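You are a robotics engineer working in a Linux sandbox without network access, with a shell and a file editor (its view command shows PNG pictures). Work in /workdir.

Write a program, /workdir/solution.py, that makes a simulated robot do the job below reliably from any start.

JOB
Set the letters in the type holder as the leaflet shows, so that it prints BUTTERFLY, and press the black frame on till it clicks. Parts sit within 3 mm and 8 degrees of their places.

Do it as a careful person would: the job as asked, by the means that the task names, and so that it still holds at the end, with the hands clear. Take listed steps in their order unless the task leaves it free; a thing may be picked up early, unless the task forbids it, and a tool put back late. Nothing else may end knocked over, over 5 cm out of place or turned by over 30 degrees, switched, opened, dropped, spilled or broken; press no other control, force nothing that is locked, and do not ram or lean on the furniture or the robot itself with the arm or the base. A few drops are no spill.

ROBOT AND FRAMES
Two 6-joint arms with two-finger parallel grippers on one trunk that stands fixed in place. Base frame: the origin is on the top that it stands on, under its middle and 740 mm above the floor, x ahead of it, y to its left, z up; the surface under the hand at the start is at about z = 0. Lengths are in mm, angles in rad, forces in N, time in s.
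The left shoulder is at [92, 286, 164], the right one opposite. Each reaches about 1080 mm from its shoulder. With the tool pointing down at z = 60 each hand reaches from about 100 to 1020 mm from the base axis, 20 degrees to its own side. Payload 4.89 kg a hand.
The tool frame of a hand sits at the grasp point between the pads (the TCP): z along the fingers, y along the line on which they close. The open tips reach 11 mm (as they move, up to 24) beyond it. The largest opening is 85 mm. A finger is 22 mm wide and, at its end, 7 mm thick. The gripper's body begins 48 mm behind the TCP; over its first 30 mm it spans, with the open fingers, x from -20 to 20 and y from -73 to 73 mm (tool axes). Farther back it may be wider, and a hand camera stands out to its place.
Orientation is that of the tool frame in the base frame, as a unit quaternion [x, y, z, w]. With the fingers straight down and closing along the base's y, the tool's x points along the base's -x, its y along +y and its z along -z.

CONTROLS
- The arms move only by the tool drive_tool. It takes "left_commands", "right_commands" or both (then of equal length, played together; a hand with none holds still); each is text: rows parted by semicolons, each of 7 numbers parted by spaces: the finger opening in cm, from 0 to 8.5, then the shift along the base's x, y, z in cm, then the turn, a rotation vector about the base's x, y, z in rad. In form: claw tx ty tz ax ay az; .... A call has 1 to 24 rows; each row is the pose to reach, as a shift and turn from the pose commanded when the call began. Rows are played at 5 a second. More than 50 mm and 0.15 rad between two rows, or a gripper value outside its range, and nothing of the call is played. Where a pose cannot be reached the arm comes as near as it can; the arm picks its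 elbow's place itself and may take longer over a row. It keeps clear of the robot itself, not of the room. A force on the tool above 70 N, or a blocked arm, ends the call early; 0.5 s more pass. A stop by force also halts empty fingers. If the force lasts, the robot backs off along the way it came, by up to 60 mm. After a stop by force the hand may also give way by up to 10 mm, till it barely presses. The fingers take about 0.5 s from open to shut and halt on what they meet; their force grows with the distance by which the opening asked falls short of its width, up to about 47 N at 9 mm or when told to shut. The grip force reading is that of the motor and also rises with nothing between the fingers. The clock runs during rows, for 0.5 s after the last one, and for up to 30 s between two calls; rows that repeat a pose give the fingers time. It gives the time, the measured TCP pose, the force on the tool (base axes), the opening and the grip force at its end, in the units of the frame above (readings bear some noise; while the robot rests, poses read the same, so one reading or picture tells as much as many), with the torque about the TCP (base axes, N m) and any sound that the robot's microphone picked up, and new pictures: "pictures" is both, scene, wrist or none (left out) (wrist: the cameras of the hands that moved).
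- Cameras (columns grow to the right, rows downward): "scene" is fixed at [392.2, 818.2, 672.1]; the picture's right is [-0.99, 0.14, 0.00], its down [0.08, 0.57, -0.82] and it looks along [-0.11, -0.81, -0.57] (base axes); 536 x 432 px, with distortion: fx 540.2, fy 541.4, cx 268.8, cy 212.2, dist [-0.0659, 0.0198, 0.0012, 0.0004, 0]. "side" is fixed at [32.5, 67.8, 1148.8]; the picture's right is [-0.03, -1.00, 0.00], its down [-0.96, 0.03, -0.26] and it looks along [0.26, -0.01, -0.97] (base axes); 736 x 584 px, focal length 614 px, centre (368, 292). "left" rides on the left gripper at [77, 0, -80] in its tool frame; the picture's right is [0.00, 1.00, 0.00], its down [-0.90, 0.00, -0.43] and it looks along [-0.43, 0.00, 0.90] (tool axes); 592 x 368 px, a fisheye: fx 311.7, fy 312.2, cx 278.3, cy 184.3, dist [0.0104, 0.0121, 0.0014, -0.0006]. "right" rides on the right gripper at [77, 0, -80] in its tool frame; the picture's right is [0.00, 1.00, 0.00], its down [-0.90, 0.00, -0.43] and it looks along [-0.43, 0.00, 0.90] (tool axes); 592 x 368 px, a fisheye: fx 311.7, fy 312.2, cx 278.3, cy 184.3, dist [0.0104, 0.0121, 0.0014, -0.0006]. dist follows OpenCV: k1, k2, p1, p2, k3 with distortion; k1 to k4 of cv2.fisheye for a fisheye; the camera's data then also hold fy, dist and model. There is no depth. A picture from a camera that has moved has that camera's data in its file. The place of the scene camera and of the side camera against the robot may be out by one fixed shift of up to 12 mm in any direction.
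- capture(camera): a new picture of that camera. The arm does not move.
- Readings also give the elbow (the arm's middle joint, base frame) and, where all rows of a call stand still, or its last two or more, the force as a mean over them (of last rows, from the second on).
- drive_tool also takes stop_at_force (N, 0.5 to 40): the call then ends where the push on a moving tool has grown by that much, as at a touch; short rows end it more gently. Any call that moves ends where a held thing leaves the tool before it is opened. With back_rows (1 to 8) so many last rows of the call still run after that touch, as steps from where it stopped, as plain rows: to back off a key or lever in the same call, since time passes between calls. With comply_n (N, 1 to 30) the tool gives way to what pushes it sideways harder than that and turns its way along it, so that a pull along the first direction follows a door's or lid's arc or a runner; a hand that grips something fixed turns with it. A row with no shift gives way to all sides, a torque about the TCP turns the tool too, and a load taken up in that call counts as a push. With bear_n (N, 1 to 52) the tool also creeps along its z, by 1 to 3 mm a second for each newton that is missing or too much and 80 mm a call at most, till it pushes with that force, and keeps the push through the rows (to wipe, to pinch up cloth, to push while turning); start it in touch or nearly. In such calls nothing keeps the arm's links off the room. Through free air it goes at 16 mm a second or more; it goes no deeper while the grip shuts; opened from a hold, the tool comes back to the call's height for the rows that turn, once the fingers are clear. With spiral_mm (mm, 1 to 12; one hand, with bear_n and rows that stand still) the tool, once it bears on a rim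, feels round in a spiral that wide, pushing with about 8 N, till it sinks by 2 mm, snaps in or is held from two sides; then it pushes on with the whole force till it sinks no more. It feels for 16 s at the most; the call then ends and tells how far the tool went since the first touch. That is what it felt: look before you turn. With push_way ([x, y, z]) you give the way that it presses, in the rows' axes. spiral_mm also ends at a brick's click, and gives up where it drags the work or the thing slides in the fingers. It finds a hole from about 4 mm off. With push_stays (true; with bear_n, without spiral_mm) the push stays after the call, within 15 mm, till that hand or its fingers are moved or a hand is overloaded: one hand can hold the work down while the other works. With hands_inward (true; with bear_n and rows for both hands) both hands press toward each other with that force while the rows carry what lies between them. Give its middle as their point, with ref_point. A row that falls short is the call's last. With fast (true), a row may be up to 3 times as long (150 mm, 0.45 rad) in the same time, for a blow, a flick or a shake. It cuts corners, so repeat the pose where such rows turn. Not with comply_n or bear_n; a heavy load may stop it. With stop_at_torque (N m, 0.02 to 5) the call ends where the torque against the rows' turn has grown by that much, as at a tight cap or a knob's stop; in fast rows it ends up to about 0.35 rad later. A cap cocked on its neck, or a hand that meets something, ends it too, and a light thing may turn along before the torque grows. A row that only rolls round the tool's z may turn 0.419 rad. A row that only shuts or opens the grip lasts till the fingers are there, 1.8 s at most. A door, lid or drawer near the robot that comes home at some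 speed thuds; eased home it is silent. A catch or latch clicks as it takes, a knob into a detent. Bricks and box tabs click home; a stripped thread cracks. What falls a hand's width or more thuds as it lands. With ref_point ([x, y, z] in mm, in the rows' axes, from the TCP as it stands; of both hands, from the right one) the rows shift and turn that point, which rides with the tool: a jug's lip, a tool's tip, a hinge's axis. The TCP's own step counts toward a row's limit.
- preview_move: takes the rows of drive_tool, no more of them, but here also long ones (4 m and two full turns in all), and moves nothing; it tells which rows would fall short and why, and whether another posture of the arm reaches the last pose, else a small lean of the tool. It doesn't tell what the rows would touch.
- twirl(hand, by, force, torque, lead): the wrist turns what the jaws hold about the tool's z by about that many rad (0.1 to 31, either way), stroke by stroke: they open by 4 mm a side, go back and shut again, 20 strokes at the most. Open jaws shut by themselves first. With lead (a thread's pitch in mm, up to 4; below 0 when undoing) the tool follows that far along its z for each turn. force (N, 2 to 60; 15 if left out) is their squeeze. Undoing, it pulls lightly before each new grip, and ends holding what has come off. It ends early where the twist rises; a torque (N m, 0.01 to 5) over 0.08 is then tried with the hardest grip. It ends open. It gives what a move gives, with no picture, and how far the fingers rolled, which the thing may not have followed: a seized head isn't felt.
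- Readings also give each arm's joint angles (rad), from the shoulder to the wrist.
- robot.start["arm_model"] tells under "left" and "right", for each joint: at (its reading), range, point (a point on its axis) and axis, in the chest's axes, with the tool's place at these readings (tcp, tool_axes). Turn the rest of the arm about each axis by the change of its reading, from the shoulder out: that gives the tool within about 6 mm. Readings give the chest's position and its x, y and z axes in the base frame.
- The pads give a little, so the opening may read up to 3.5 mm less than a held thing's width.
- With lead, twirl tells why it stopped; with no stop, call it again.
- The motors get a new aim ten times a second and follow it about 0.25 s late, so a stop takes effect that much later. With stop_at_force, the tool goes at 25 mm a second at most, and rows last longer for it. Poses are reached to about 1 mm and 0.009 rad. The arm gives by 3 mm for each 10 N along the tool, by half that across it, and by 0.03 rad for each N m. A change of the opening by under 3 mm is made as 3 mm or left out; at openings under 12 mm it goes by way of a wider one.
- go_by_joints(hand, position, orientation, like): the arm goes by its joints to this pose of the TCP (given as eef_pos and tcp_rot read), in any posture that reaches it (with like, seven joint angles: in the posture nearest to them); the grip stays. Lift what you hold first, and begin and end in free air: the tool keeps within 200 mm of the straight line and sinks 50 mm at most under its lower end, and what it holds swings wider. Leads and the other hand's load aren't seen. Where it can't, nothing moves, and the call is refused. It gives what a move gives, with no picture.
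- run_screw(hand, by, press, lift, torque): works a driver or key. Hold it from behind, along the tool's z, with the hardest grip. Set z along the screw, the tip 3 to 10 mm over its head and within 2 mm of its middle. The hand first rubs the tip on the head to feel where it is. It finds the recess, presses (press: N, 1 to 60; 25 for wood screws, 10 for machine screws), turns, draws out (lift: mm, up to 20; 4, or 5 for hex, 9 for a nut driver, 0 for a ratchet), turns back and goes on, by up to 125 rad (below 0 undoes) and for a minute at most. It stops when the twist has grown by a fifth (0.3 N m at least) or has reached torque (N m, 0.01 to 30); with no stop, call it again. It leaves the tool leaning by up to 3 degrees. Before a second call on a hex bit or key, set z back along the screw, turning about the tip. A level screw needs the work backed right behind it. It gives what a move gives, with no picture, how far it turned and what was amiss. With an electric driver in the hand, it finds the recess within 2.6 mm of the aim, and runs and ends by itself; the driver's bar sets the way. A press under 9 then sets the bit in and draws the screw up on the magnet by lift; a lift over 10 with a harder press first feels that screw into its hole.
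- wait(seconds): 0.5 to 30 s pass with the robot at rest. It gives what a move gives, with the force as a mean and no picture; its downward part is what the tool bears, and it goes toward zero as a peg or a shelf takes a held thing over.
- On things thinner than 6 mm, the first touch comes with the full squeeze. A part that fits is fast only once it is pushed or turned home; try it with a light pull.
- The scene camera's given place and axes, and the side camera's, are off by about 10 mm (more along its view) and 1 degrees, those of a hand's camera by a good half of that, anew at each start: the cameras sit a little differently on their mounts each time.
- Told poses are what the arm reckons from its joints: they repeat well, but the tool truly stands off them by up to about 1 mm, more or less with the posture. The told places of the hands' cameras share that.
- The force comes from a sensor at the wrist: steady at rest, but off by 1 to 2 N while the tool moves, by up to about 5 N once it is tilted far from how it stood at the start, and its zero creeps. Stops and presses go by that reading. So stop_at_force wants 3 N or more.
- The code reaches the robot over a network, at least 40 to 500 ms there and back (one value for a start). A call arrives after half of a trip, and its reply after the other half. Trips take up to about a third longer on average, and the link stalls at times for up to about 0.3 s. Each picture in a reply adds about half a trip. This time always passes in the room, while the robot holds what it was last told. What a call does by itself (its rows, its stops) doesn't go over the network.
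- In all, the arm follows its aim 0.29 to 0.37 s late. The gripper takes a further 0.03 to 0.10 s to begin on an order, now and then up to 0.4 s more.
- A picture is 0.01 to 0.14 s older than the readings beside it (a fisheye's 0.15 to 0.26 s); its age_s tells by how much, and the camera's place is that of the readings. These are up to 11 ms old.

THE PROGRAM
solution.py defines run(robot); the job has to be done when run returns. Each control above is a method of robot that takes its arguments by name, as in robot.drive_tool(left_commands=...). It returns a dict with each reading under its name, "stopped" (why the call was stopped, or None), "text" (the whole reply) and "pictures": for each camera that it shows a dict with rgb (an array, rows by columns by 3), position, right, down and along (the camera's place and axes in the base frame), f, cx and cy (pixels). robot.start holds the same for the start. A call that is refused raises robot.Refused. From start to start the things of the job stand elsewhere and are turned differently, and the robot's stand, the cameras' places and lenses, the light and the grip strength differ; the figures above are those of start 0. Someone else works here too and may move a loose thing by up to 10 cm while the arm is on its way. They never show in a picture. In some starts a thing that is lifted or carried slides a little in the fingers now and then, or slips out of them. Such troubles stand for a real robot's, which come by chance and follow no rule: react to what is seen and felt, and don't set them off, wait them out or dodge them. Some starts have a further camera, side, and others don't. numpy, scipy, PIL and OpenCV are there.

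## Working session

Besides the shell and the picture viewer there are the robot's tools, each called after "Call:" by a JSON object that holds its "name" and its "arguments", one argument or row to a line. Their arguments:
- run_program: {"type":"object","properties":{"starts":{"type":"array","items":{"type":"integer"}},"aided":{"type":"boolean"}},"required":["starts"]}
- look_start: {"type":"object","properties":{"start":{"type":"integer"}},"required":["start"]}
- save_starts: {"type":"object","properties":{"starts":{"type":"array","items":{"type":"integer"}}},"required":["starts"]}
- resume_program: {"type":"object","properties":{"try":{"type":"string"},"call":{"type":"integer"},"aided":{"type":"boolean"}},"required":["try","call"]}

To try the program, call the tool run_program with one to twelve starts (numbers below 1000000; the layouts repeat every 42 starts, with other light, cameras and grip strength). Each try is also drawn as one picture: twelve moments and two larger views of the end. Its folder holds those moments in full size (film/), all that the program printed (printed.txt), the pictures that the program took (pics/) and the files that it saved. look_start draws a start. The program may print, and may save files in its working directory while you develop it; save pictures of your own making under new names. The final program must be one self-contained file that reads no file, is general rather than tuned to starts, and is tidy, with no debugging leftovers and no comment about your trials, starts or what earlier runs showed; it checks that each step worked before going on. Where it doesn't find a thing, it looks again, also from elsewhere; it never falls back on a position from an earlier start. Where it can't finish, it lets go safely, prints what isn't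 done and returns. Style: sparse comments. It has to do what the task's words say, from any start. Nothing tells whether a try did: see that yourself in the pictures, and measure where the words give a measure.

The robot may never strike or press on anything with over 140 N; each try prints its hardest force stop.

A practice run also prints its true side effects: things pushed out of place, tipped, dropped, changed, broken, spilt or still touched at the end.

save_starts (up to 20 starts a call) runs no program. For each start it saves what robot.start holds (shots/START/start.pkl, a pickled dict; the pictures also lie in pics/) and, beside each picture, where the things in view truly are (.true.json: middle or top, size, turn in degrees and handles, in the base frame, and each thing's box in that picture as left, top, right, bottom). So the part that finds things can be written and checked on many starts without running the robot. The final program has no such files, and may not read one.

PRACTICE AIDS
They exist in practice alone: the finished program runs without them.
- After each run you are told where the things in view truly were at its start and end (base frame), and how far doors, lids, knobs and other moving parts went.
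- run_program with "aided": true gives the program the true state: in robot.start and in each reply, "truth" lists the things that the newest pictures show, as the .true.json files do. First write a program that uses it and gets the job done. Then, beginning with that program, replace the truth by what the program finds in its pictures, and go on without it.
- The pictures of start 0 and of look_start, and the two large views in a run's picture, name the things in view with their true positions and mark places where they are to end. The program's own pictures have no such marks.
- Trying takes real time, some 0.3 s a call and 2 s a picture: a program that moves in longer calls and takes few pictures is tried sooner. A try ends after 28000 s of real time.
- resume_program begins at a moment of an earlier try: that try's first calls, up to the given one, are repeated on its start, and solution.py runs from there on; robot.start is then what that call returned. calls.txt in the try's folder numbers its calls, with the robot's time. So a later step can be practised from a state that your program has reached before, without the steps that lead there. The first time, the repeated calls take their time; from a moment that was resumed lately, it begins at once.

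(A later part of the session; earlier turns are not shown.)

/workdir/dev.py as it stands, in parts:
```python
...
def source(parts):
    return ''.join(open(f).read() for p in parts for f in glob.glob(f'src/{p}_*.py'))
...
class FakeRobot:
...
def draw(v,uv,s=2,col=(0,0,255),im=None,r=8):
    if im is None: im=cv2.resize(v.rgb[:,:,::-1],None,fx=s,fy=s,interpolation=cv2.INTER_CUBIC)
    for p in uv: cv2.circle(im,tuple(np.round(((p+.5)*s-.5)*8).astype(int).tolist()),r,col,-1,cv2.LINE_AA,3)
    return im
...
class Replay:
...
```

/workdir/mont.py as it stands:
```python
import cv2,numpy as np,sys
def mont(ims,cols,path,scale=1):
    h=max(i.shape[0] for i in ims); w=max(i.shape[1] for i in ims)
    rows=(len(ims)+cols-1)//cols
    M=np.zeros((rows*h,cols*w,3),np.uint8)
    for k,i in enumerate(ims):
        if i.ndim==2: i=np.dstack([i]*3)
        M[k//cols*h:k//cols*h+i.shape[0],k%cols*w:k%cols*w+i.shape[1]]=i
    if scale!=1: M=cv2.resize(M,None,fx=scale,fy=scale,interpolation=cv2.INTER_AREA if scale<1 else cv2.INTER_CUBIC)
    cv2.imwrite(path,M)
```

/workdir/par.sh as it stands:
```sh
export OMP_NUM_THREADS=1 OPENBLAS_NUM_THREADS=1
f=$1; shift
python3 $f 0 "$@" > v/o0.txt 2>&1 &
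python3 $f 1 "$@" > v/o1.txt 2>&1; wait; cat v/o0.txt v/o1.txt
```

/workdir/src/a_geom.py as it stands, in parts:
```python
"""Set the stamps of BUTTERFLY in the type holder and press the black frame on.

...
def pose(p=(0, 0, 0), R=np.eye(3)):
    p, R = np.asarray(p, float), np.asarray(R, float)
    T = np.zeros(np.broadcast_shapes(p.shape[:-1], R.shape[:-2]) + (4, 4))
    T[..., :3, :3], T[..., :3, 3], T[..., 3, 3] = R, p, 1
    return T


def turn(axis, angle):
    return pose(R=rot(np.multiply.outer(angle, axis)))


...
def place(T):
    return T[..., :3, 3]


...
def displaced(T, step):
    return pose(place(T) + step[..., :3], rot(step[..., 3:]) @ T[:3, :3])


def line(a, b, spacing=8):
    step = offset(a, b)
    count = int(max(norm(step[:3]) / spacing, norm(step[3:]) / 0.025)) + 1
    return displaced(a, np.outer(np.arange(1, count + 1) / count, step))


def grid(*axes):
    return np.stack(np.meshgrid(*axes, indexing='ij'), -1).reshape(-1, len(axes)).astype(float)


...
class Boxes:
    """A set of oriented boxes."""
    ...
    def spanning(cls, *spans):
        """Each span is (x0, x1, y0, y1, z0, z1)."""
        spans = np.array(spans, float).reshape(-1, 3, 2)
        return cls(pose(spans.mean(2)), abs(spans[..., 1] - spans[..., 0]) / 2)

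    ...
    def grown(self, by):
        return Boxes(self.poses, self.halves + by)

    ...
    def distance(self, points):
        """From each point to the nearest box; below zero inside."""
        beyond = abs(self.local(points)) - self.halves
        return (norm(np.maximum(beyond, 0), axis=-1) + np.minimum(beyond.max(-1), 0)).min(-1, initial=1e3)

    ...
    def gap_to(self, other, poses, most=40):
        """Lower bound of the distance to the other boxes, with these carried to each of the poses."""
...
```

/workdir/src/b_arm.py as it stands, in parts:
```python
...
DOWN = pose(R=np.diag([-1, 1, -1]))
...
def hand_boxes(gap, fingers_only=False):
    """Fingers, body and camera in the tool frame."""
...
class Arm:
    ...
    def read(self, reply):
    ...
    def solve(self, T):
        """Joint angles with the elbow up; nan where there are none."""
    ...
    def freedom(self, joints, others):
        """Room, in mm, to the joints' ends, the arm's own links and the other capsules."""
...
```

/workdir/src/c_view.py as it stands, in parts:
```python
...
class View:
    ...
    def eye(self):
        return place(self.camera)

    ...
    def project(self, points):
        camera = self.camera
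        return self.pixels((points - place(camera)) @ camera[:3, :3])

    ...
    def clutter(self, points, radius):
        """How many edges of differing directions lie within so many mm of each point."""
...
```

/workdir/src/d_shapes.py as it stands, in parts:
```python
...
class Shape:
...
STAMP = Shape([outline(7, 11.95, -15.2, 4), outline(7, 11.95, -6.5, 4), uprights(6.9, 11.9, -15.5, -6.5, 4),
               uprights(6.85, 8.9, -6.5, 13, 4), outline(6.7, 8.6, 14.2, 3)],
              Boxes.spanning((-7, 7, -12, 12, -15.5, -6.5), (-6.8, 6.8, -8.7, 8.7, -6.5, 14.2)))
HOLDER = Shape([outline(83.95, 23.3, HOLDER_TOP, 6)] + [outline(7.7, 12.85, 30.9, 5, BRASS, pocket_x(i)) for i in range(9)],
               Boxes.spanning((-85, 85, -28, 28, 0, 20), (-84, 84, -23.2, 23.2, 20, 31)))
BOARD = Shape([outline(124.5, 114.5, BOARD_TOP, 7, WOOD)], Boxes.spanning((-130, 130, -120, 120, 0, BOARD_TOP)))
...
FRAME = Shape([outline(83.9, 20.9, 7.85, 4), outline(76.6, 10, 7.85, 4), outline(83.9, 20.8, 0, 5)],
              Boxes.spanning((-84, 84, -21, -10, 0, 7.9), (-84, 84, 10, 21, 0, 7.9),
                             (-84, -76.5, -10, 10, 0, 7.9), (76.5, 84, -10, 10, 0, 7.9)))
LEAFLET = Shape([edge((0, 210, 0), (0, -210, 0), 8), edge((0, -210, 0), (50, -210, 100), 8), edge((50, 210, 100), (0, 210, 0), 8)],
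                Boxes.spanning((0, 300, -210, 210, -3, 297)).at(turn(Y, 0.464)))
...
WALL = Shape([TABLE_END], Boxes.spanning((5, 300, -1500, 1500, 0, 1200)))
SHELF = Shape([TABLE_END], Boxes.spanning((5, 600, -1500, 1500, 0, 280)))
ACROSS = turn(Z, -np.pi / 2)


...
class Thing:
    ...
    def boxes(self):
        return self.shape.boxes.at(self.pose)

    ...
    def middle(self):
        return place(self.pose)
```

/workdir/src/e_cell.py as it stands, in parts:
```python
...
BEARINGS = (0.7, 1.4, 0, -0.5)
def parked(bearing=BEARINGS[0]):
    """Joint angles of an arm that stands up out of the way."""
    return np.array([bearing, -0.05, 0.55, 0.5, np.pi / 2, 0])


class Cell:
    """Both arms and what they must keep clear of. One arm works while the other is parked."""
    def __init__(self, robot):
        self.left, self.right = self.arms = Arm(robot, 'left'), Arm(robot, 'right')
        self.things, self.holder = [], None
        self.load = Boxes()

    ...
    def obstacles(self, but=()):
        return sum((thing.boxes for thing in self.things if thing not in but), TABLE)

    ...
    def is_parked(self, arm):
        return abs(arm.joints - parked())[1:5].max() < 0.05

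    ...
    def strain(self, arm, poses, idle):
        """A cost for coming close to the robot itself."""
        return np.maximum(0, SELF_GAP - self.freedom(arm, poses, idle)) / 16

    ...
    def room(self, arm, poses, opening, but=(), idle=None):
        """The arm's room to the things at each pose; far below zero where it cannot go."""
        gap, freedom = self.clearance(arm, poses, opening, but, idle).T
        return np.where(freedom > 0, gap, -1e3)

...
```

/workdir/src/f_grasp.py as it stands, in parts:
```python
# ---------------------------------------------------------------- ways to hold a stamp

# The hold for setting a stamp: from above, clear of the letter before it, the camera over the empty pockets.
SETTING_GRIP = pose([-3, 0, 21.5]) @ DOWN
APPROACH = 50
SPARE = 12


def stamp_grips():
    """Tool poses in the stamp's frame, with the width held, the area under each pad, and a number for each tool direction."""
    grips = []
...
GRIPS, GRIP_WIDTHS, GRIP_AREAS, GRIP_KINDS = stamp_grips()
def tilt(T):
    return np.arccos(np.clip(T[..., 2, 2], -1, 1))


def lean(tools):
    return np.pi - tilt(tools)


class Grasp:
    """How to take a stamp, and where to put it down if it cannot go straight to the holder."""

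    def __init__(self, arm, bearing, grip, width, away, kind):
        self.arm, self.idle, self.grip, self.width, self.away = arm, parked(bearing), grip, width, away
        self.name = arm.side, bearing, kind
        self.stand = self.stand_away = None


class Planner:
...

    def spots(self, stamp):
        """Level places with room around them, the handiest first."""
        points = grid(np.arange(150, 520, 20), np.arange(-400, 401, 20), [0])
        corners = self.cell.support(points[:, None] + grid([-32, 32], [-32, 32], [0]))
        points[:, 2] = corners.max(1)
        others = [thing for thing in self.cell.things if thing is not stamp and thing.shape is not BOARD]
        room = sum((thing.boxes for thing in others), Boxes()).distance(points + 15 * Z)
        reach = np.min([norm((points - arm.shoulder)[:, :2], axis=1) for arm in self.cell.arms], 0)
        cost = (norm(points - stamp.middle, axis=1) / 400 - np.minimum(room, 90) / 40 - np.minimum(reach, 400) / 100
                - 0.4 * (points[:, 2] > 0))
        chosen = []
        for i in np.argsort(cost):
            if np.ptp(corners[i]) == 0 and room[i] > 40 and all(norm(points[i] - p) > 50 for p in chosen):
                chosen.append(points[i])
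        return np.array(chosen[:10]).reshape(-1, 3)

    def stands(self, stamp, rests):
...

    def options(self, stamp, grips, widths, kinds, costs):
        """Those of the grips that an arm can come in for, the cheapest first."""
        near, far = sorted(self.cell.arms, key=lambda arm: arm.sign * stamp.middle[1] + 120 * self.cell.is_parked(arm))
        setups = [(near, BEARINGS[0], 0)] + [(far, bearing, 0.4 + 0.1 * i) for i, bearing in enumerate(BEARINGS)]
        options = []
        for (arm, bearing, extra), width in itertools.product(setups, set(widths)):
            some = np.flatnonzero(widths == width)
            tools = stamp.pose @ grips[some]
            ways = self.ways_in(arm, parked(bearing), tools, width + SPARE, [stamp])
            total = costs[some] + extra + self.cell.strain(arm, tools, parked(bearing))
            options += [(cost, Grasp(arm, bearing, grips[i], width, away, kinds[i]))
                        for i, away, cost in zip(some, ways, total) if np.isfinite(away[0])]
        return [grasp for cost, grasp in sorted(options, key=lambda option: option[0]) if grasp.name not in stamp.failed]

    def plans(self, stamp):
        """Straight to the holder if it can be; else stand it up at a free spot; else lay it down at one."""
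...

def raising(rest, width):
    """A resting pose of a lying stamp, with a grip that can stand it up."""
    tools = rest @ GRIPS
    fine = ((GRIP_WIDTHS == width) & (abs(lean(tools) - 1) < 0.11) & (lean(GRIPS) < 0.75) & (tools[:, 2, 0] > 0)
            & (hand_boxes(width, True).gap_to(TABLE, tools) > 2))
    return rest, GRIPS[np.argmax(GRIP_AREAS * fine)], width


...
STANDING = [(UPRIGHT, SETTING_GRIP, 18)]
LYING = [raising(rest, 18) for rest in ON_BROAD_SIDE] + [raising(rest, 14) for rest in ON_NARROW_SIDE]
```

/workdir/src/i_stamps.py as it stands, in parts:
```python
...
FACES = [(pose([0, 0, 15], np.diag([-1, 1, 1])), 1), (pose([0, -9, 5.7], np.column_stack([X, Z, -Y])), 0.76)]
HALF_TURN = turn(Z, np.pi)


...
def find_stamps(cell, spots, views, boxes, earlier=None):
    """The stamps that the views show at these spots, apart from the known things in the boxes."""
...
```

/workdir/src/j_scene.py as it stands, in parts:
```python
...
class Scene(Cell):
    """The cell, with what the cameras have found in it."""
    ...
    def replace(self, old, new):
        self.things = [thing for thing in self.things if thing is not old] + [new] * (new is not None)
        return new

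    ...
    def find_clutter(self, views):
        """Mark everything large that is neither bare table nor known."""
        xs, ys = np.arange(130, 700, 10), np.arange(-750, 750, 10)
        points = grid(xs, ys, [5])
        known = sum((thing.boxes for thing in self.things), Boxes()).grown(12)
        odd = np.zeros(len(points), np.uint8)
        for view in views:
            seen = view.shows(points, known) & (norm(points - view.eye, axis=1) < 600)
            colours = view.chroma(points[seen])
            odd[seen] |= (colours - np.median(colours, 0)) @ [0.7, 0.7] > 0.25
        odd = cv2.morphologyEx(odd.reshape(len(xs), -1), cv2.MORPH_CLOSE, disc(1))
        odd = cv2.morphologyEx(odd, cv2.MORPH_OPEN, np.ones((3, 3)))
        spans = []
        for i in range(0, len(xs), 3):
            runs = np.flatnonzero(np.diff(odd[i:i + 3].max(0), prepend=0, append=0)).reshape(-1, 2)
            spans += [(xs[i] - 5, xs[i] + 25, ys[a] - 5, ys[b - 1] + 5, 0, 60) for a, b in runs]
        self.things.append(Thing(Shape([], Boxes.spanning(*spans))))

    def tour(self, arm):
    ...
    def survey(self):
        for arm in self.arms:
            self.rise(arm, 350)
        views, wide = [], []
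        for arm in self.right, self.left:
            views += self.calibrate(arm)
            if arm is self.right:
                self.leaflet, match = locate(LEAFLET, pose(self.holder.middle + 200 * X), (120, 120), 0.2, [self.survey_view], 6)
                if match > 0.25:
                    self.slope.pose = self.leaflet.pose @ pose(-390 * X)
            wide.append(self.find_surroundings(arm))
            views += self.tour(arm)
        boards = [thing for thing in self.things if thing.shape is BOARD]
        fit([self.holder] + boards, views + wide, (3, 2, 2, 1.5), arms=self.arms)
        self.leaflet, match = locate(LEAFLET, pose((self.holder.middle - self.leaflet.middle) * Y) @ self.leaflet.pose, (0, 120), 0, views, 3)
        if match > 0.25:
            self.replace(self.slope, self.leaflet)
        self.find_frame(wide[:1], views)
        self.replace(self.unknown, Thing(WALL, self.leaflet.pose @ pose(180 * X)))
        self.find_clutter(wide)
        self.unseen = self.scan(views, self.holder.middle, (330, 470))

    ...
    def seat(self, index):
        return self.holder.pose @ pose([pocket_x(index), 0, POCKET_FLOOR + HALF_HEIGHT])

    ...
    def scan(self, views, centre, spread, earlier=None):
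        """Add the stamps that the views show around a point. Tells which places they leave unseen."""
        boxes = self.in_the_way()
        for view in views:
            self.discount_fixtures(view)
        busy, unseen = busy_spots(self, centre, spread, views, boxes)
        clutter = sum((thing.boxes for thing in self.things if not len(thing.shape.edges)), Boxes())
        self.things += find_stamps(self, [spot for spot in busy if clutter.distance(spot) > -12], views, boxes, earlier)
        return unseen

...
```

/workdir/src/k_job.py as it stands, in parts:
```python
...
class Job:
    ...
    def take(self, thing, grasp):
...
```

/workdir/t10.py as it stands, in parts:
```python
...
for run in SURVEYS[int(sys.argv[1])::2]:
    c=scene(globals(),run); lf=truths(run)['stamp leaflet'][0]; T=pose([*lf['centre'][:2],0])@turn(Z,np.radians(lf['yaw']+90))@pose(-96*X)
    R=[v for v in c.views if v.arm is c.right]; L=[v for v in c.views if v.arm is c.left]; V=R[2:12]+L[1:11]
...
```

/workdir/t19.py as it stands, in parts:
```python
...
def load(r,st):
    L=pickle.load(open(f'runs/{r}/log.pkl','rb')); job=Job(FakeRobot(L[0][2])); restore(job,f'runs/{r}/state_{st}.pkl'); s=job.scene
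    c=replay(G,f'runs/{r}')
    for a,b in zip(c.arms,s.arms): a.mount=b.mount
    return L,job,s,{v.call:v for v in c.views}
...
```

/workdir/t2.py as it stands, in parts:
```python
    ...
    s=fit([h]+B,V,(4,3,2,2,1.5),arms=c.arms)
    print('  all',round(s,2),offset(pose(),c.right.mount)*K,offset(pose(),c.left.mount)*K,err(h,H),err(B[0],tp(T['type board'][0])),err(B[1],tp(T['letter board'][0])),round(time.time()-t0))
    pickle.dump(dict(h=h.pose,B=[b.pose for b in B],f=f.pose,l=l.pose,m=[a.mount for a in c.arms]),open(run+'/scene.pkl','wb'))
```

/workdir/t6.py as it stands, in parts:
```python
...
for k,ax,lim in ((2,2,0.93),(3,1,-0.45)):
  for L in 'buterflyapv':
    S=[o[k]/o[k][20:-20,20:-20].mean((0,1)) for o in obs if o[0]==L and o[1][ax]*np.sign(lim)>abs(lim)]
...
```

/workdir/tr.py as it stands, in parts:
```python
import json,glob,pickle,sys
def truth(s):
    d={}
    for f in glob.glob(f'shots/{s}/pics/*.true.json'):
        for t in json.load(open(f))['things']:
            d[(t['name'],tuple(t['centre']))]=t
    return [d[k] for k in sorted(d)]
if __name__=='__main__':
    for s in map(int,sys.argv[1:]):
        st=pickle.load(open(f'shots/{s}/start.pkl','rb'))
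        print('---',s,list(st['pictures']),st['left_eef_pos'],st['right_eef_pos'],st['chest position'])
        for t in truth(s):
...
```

View /workdir/v/a.png

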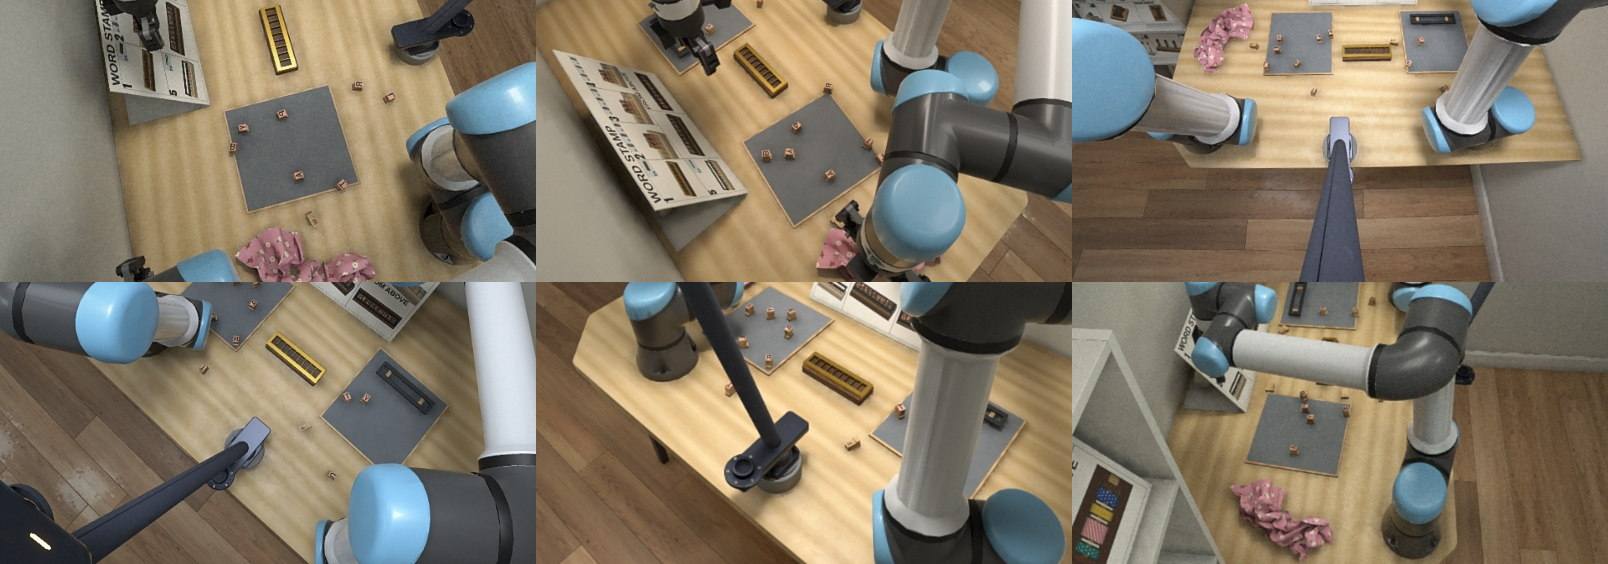

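```bash
cd /workdir; cp -r src src_020; python3 - <<'E'
import re
def sub(f,a,b):
    s=open(f).read(); assert s.count(a)==1,(f,a,s.count(a)); open(f,'w').write(s.replace(a,b))
J='src/j_scene.py'
sub(J,"""        for i in range(0, len(xs), 3):
            runs = np.flatnonzero(np.diff(odd[i:i + 3].max(0), prepend=0, append=0)).reshape(-1, 2)
            spans += [(xs[i] - 5, xs[i] + 25, ys[a] - 5, ys[b - 1] + 5, 0, 60) for a, b in runs]
        self.things.append(Thing(Shape([], Boxes.spanning(*spans))))
""","""        for i in range(0, len(xs), 2):
            runs = np.flatnonzero(np.diff(odd[i:i + 2].max(0), prepend=0, append=0)).reshape(-1, 2)
            spans += [(xs[i] - 5, xs[i] + 15, ys[a] - 5, ys[b - 1] + 5, 0, 55) for a, b in runs]
        self.things.append(Thing(Shape([], Boxes.spanning(*spans))))
""")
sub(J,"self.find_clutter(wide)","self.find_clutter(wide + views)")
sub(J,"""        self.things += find_stamps(self, [spot for spot in busy if clutter.distance(spot) > -12], views, boxes, earlier)
""","""        found = find_stamps(self, [spot for spot in busy if clutter.distance(spot) > 0], views, boxes, earlier)
        self.things += [stamp for stamp in found if stamp.merit > 0.6 or clutter.distance(stamp.middle) > 25]
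""")
E
cat > t20.py <<'E'
from dev import *
G={}; exec(source('abcdefgijk'),G); globals().update(G); G['note']=lambda *a:None
runs=sys.argv[2:][int(sys.argv[1])::2]
for r in runs:
    t0=time.time()
    s=Scene(Replay('runs/'+r)); snaps=[]; o=s.snap
    def snap(a): snaps.append(o(a)); return snaps[-1]
    s.snap=snap
    s.survey()
    cl=[t for t in s.things if not len(t.shape.edges)][-1]
    print(r,round(time.time()-t0),len(cl.boxes.poses),''.join(t.letter or '?' for t in s.stamps),[(t.middle.round().astype(int).tolist(),round(float(t.merit),2)) for t in s.stamps if not t.letter])
    c=place(cl.boxes.poses); v=[v for v in snaps if v.arm is s.left and v.eye[2]>350][-1]
    P=grid(np.arange(130,700,4),np.arange(-750,750,4),[5]); P=P[abs(cl.boxes.grown(.5).distance(P))<4]; P=P[(cl.boxes.distance(P)>0)]
    cv2.imwrite(f'v/c_{r}.png',draw(v,v.project(P),1,r=6))
    far=c[c[:,1]<s.holder.middle[1]+380]
    if len(far): print('  clutter elsewhere',far.round())
E
bash par.sh t20.py 020_start85 020_start86 020_start87 020_start89 020_start91 020_start92; python3 -c "
from dev import *
mont([cv2.imread(f) for f in sorted(glob.glob('v/c_020*'))],3,'v/a.png',.8)"
```

```text
020_start85 39 16 VPLTTYFARUEB []
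020_start87 44 15 YVRUPAFBL??? [([256, 20, 7], 0.72), ([480, 11, 7], 0.69), ([476, -225, 7], 0.64)]
020_start91 43 15 PUEVTTABF?L?? [([437, 296, 11], 0.69), ([94, 282, 11], 0.53), ([210, 150, 19], 0.52)]
020_start86 40 15 ATVYLPUBRFE? [([226, 408, 7], 0.59)]
020_start89 44 15 ATVUYPLBETRF []
020_start92 41 15 YPTETAUBRLVF []
```

View /workdir/v/a.png

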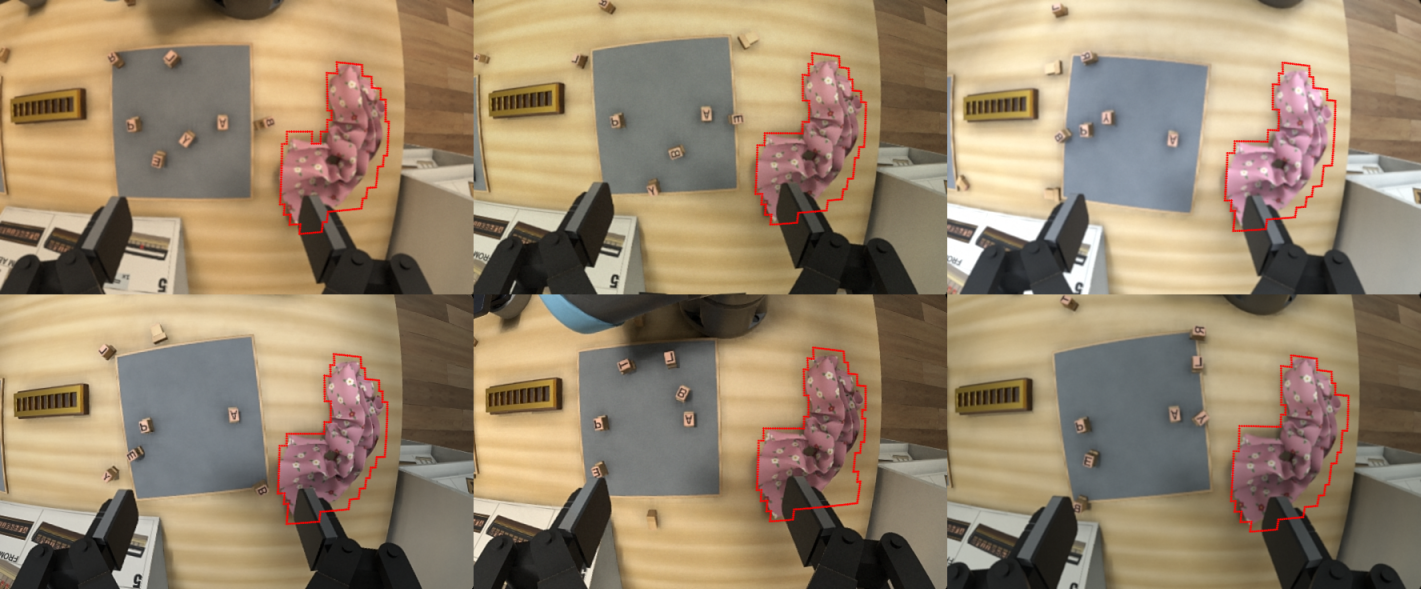

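```bash
cd /workdir; cat > t_plan.py <<'E'
import time,pickle,sys; t0=time.time()
from dev import *
G={}; exec(source('abcdef'),G); globals().update(G)
from tr import truth
np.set_printoptions(suppress=True, precision=1, linewidth=200)
def tyaw(t): return turn(Z,np.radians(t['yaw']))
def build(s):
    c=Cell(FakeRobot(pickle.load(open(f'shots/{s}/start.pkl','rb')))); c.unseen=np.zeros((0,3))
    T=truth(s)+(truth(s+42) if s<4 else []); D={t['name']:t for t in T}; S={}
    def flat(t,z=0): return pose([*t['centre'][:2],z])@tyaw(t)
    fr=D['clamp frame']; 
    h=np.array(D['type holder']['centre']) if 'type holder' in D else np.array([round((fr['centre'][0]-130-17)/50)*50+17,round((fr['centre'][1]+265-3)/50)*50+3,0])
    c.holder=Thing(HOLDER,pose(h*[1,1,0])@ACROSS); c.frame=Thing(FRAME,flat(fr,17))
    c.things+=[c.holder,c.frame,Thing(BOARD,flat(fr)@pose(-80*Y)@turn(Z,np.pi/2))]
    c.things.append(Thing(BOARD,flat(D['letter board'])@turn(Z,np.pi/2) if 'letter board' in D else pose(h*[1,1,0]+[40,255,0])))
    lf=Thing(LEAFLET,(flat(D['stamp leaflet'])@turn(Z,np.pi/2) if 'stamp leaflet' in D else pose(h*[1,1,0]+[310,0,0]))@pose(-96*X))
    c.things+=[lf,Thing(WALL,lf.pose@pose(180*X)),Thing(WALL,pose(h*[0,1,0]-650*Y)@ACROSS)]
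    c.things.append(Thing(Shape([],Boxes.spanning((-90,60,-20,90,0,55),(50,140,-75,50,0,55))),pose(h*[1,1,0]+[40,527,0])))
    for t in T:
        if t['name'].startswith('letter') and t['name'].endswith('stamp'): S[t['name'],tuple(t['centre'])]=t
    stamps=[]
    for t in S.values():
        P=pose(t['centre'])@tyaw(t); P[2,3]+=0.5*(t['tilt']==0)
        if t['tilt']==0: alts=[P]
        elif t['tilt']==90: alts=[P@turn(Y,a) for a in (np.pi/2,-np.pi/2)]
        elif t['tilt']==99: alts=[P@turn(X,a) for a in (1.72,-1.72)]
        else: alts=[P@turn(X,a*np.radians(t['tilt'])) for a in (1,-1)]
        st=Thing(STAMP,alts[0]); st.alts=alts; st.name=t['name'][7]; st.failed=set(); st.t=t; stamps.append(st)
    c.things+=stamps
    for a in c.arms: a.joints=parked()
    return c,stamps
if __name__=='__main__':
  for s in ([int(a) for a in sys.argv[2:]] or list(range(42)))[int(sys.argv[1])::2]:
    c,stamps=build(s); P=Planner(c); out=[]; t0=time.time()
    for st in sorted([x for x in stamps if x.name not in 'apv'],key=lambda x:'buterfly'.index(x.name)):
        for T in st.alts:
            st.pose=T; g=next(P.plans(st),None)
            tag=f"{st.name}({st.middle[0]:.0f},{st.middle[1]:.0f} T{st.t['tilt']})"
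            if g is None: out.append(tag+':NONE')
            else:
                tool=g.tool(st.pose) if hasattr(g,'tool') else st.pose@g.grip
                fr=c.freedom(g.arm,tool[None],g.idle)[0]
                if fr<15 or getattr(g,'skew',0): out.append(tag+f":{g.arm.side[0]} f{fr:.0f} k{getattr(g,'skew',0)}")
        c.things.remove(st)
    if out: print(s,' '.join(out))
E
time bash par.sh t_plan.py
```

```text
0 u(222,-466 T0):l f9 k0 t(207,110 T90):l f13 k0 r(209,61 T90):l f14 k0
4 r(154,223 T90):NONE
6 u(162,-354 T0):r f11 k0 t(281,-385 T0):l f12 k0
10 f(205,-205 T90):l f7 k0
18 b(346,444 T0):l f15 k0 l(259,388 T0):r f15 k0
26 u(179,-447 T0):r f11 k0
32 u(84,-308 T0):r f6 k0
34 u(171,-390 T0):r f4 k0
38 t(189,334 T0):r f15 k0
40 u(37,-309 T0):r f3 k0
1 b(308,444 T23):l f1 k0
5 b(470,390 T0):l f11 k0
7 l(174,334 T0):r f4 k0
9 t(507,-416 T90):r f10 k0
11 u(143,-344 T0):r f2 k0
13 t(248,217 T0):l f10 k0
19 t(333,-443 T0):r f10 k0 f(209,-299 T90):l f9 k0 y(514,78 T90):NONE y(514,78 T90):NONE
21 b(513,46 T90):NONE u(144,-351 T0):NONE f(149,-304 T0):l f1 k0
23 b(317,328 T0):l f10 k0 u(123,-272 T90):l f2 k0
25 l(178,38 T90):l f14 k0
29 t(331,-362 T0):r f12 k0
35 u(219,-396 T0):l f1 k0
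37 u(182,-290 T0):l f7 k0 l(187,326 T0):r f1 k0
real	3m20.326s
user	6m9.822s
sys	0m0.415s
```

```bash
cd /workdir; cat > t21.py <<'E'
import sys; sys.argv=['x']
from t_plan import *
import json
ims=[]
for s,n in (4,'r'),(19,'y'),(21,'b'),(21,'u'),(40,'u'),(37,'l'):
    c,stamps=build(s); st=[x for x in stamps if x.name==n][0]
    print(s,n,st.middle,st.t['yaw'],[round(float(t.boxes.distance(st.middle))) for t in c.things if t.shape is LEAFLET], sorted(round(norm(x.middle-st.middle)) for x in stamps)[1])
    best=None
    for cam in 'side','scene','left','right':
        f=f'shots/{s}/pics/000_{cam}.true.json'
        if os.path.exists(f):
            for t in json.load(open(f))['things']:
                if t['name']==st.t['name'] and t['centre']==st.t['centre']:
                    b=t['box']; a=(b[2]-b[0])
                    if best is None or a>best[0]: best=(a,cam,b)
    im=cv2.imread(f'shots/{s}/pics/000_{best[1]}.png'); b=best[2]
    ims.append(cv2.resize(cv2.getRectSubPix(im,(160,140),((b[0]+b[2])/2,(b[1]+b[3])/2)),None,fx=2.5,fy=2.5,interpolation=cv2.INTER_CUBIC))
mont(ims,3,'v/a.png')
E
python3 t21.py
```

```text
4 r [154. 223.   7.] -179.0 [327] 43Traceback (most recent call last):
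  File "/workdir/t21.py", line 14, in <module>
    b=t['box']; a=(b[2]-b[0])
      ~^^^^^^^
KeyError: 'box'
```

View /workdir/v/a.png

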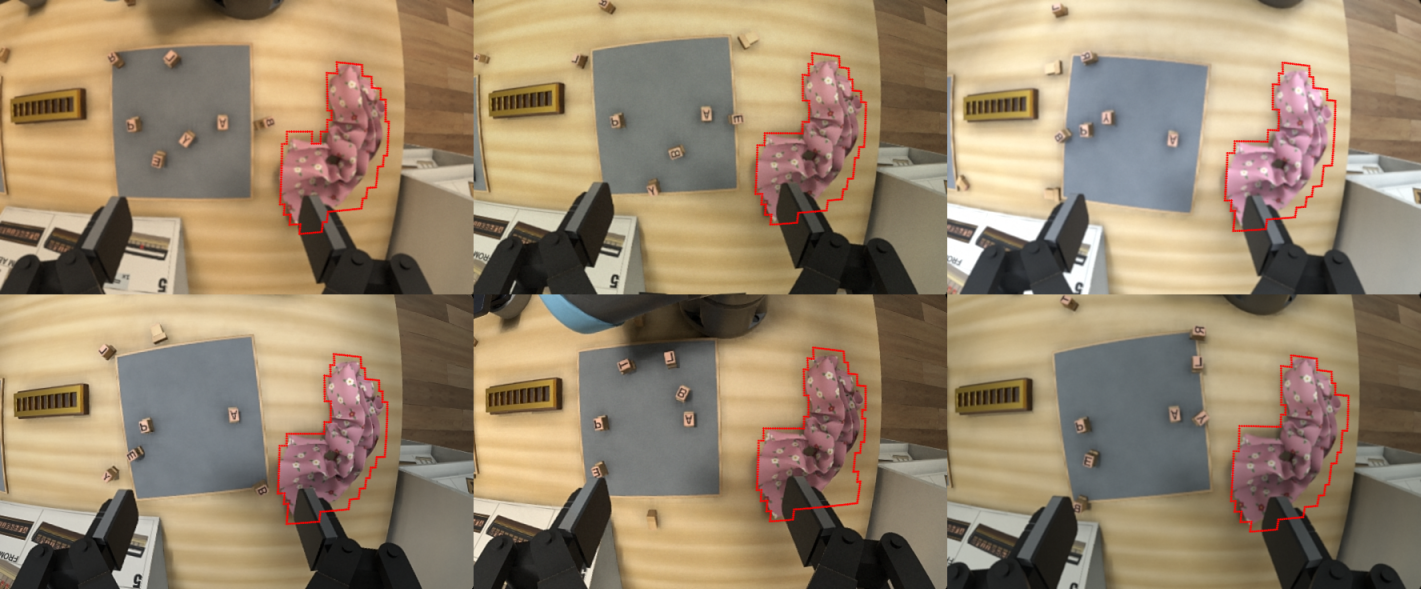

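```bash
cd /workdir; python3 -c "
import json; d=json.load(open('shots/4/pics/000_scene.true.json')); print(list(d), d['things'][0])" | cut -c1-500
```

```text
['time_s', 'things'] {'name': 'letter b stamp', 'centre': [434.0, 280.0, 23.0], 'size': [14.0, 24.0, 31.0], 'yaw': 152.0, 'tilt': 0, 'foot_top_z': [8.0, 39.0], 'box': [217, 309, 227, 324]}
```

```bash
cd /workdir; sed -i "s/if t\['name'\]==st.t\['name'\] and/if 'box' in t and t['name']==st.t['name'] and/" t21.py; rm v/a.png; python3 t21.py
```

```text
4 r [154. 223.   7.] -179.0 [327] 43
19 y [514.  78.   7.] -127.0 [18] 99
21 b [513.  46.   7.] -58.0 [19] 159
21 u [ 144.  -351.    15.5] 22.0 [389] 47
40 u [  37.  -309.    15.5] -101.0 [445] 125
37 l [187.  326.   23.5] 69.0 [337] 129
```

View /workdir/v/a.png

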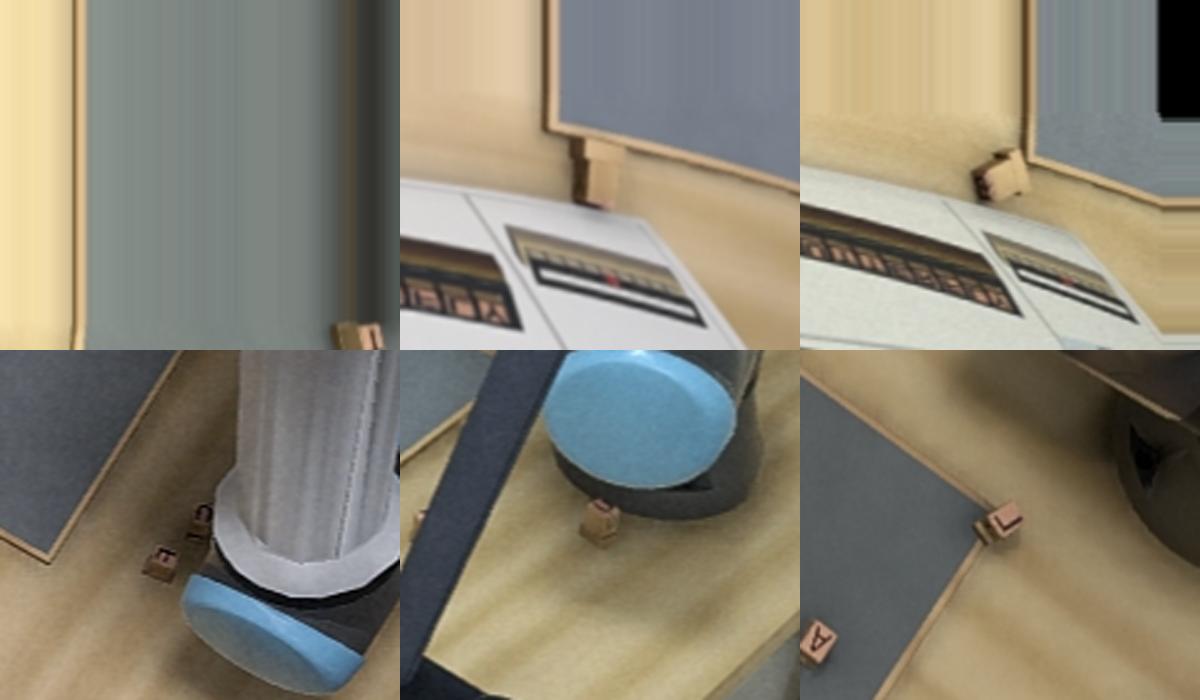

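```bash
cd /workdir; python3 - <<'E'
def sub(f,a,b):
    s=open(f).read(); assert s.count(a)==1,(f,a,s.count(a)); open(f,'w').write(s.replace(a,b))
def between(f,a,b,new):
    s=open(f).read(); i=s.index(a); j=s.index(b,i) if b else len(s); open(f,'w').write(s[:i]+new+s[j:])
F='src/f_grasp.py'
sub(F,"# ---------------------------------------------------------------- ways to hold a stamp","# ---------------------------------------------------------------- ways to hold things")
sub(F,"""SETTING_GRIP = pose([-3, 0, 21.5]) @ DOWN
APPROACH = 50
SPARE = 12
""","""SETTING_GRIP = pose([-3, 0, 21.5]) @ DOWN
FRAME_GRIPS = np.array([pose(24 * Z), pose(24 * Z) @ HALF_TURN]) @ DOWN
RAIL_GRIPS = (pose(grid([0], [-15.5, 15.5], [2.5]))[:, None] @ FRAME_GRIPS).reshape(-1, 4, 4)
APPROACH, SPARE = 50, 12
# Ways to come in, the surest first: by how much the jaws are askew (they square the stamp as they close), and their spare opening.
ENTRIES = [(0, SPARE), (0, 7), (0.3, 16), (-0.3, 16), (0.55, 22), (-0.55, 22)]
""")
between(F,"class Grasp:","    def spots(self",'''def skewed(T, angle):
    return displaced(T, np.array([0, 0, 0, 0, 0, angle]))


class Grasp:
    """How to take a thing, and where to put it down if it cannot go straight to the holder."""

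    def __init__(self, arm, bearing, grip, width, entry, away, kind):
        self.arm, self.idle, self.grip, self.width, self.away = arm, parked(bearing), grip, width, away
        self.skew, self.opening = entry[0], width + entry[1]
        self.name = arm.side, bearing, kind, self.skew
        self.stand = self.stand_away = None

    def tool(self, thing):
        return skewed(thing.pose, self.skew) @ self.grip

    def way_in(self, thing):
        return line(pose(self.away) @ self.tool(thing), self.tool(thing))


class Planner:
    def __init__(self, cell):
        self.cell = cell

    def ways_in(self, arm, idle, tools, opening, but=()):
        """For each tool pose, the shift to a free pose from which it is reached in a line; nan where there is none."""
        ways = np.full((len(tools), 3), np.nan)
        clear = self.cell.room(arm, tools, opening, but, idle) > 1.5
        for away in APPROACH * Z + 0 * place(tools), -APPROACH * tools[:, :3, 2]:
            left = clear & np.isnan(ways[:, 0])
            for share, need in (1, 10), (0.6, 2), (0.3, 2):
                left[left] = self.cell.room(arm, pose(share * away[left]) @ tools[left], opening, but, idle) > need
            left[left] = abs(arm.solve(pose(away[left]) @ tools[left]) - arm.solve(tools[left])).max(-1) < 0.8
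            ways[left] = away[left]
        return ways

    def grips(self, stamp, entry):
        """The best grip of each kind that the fingers have room for: poses, widths, kinds and costs."""
        tools = skewed(stamp.pose, entry[0]) @ GRIPS
        gap = np.full(len(tools), -1.)
        for width in set(GRIP_WIDTHS):
            some = (GRIP_WIDTHS == width) & (lean(tools) < 1.2)
            gap[some] = np.minimum(hand_boxes(width + entry[1], True).gap_to(self.cell.obstacles(), tools[some], 3),
                                   hand_boxes(width, True).gap_to(self.cell.obstacles([stamp]), tools[some], 3))
        cost = (250 / np.minimum(GRIP_AREAS, 230) - 0.3 * gap + 0.5 * lean(tools) ** 2 + 0.3 * (GRIP_WIDTHS == 14)
                + 1.5 * (GRIP_WIDTHS == 31))
        order = np.flatnonzero(gap > 1.8)
        order = order[np.argsort(cost[order])]
        best = order[np.unique(GRIP_KINDS[order], return_index=True)[1]]
        return GRIPS[best], GRIP_WIDTHS[best], GRIP_KINDS[best], cost[best]

''')
sub(F,"""            if np.ptp(corners[i]) == 0 and room[i] > 40 and all(norm(points[i] - p) > 50 for p in chosen):
                chosen.append(points[i])
        return np.array(chosen[:10]).reshape(-1, 3)
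""","""            if len(chosen) < 10 and np.ptp(corners[i]) == 0 and room[i] > 40 and all(norm(points[i] - p) > 50 for p in chosen):
                if (norm(self.cell.unseen - points[i], axis=1) > 35).all():
                    chosen.append(points[i])
        return np.array(chosen).reshape(-1, 3)
""")
between(F,"    def options(self","def raising(",'''    def options(self, thing, entry, grips, widths, kinds, costs):
        """Those of the grips that an arm can come in for, the cheapest first."""
        near, far = sorted(self.cell.arms, key=lambda arm: arm.sign * thing.middle[1] + 120 * self.cell.is_parked(arm))
        setups = [(near, BEARINGS[0], 0)] + [(far, bearing, 0.4 + 0.1 * i) for i, bearing in enumerate(BEARINGS)]
        options = []
        for (arm, bearing, extra), width in itertools.product(setups, set(widths)):
            some = np.flatnonzero(np.equal(widths, width))
            tools = skewed(thing.pose, entry[0]) @ grips[some]
            ways = self.ways_in(arm, parked(bearing), tools, width + entry[1], [thing])
            total = np.take(costs, some) + extra + self.cell.strain(arm, tools, parked(bearing))
            options += [(cost, Grasp(arm, bearing, grips[i], width, entry, away, kinds[i]))
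                        for i, away, cost in zip(some, ways, total) if np.isfinite(away[0])]
        return [grasp for cost, grasp in sorted(options, key=lambda option: option[0]) if grasp.name not in thing.failed]

    def restagings(self, thing, options, stands, costs):
        """Those of the options that can put the thing down in one of the stands."""
        for grasp in options:
            arm, tools = grasp.arm, stands @ grasp.grip
            some = np.flatnonzero(lean(tools) < 1.15)
            ways = self.ways_in(arm, grasp.idle, tools[some], grasp.width + SPARE, [thing])
            some, ways = some[np.isfinite(ways[:, 0])], ways[np.isfinite(ways[:, 0])]
            if len(some) and grasp.name not in thing.failed:
                swing = abs(arm.solve(tools[some]) - arm.solve(grasp.tool(thing))).max(-1)
                j = np.argmin(costs[arm][some] + 0.3 * swing + 2 * self.cell.strain(arm, tools[some], grasp.idle))
                grasp.stand, grasp.stand_away = stands[some[j]], ways[j]
                yield grasp

    def plans(self, stamp):
        """Straight to the holder if it can be; else stand it up at a free spot; else lay it down at one."""
        if tilt(stamp.pose) < 0.6:
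            yield from self.options(stamp, ENTRIES[0], SETTING_GRIP[None], [18], ['setting'], [0])
        stands = functools.cache(lambda i: self.stands(stamp, (STANDING, LYING)[i]))
        for entry in ENTRIES:
            options = self.options(stamp, entry, *self.grips(stamp, entry))
            for i in (0, 1) if options else ():
                yield from self.restagings(stamp, options, *stands(i))

    def frame_plans(self, frame, seat, home):
        """Straight to the holder if it can be; else by one rail back to where it lay."""
        for entry in ENTRIES[:2]:
            for grasp in self.options(frame, entry, FRAME_GRIPS, [42] * 2, [0, 1], [0] * 2):
                if self.cell.strain(grasp.arm, seat[None] @ grasp.grip, grasp.idle) < 1.5:
                    yield grasp
        options = self.options(frame, ENTRIES[1], RAIL_GRIPS, [11] * 4, [2, 3, 4, 5], [0] * 4)
        yield from self.restagings(frame, options, np.array([home, home @ HALF_TURN]), dict.fromkeys(self.cell.arms, np.zeros(2)))


''')
sub('src/i_stamps.py',"HALF_TURN = turn(Z, np.pi)\n","")
sub('src/d_shapes.py',"ACROSS = turn(Z, -np.pi / 2)\n","ACROSS, HALF_TURN = turn(Z, -np.pi / 2), turn(Z, np.pi)\n")
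sub('src/e_cell.py',"        self.things, self.holder = [], None\n","        self.things, self.holder, self.unseen = [], None, np.zeros((0, 3))\n")
E
sed -i 's/tool=g.tool(st.pose) if hasattr(g,.tool.) else st.pose@g.grip/tool=g.tool(st)/' t_plan.py; time bash par.sh t_plan.py 4 19 21 40 37 11
```

```text
21 b(513,46 T90):l f136 k-0.55 u(144,-351 T0):NONE f(149,-304 T0):l f1 k0
37 u(182,-290 T0):l f7 k0 l(187,326 T0):r f1 k0
19 t(333,-443 T0):r f10 k0 f(209,-299 T90):l f9 k0 y(514,78 T90):r f30 k0.3 y(514,78 T90):r f30 k0.3
40 u(37,-309 T0):r f3 k0
11 u(143,-344 T0):r f2 k0
real	0m39.758s
user	1m5.835s
sys	0m0.380s
```

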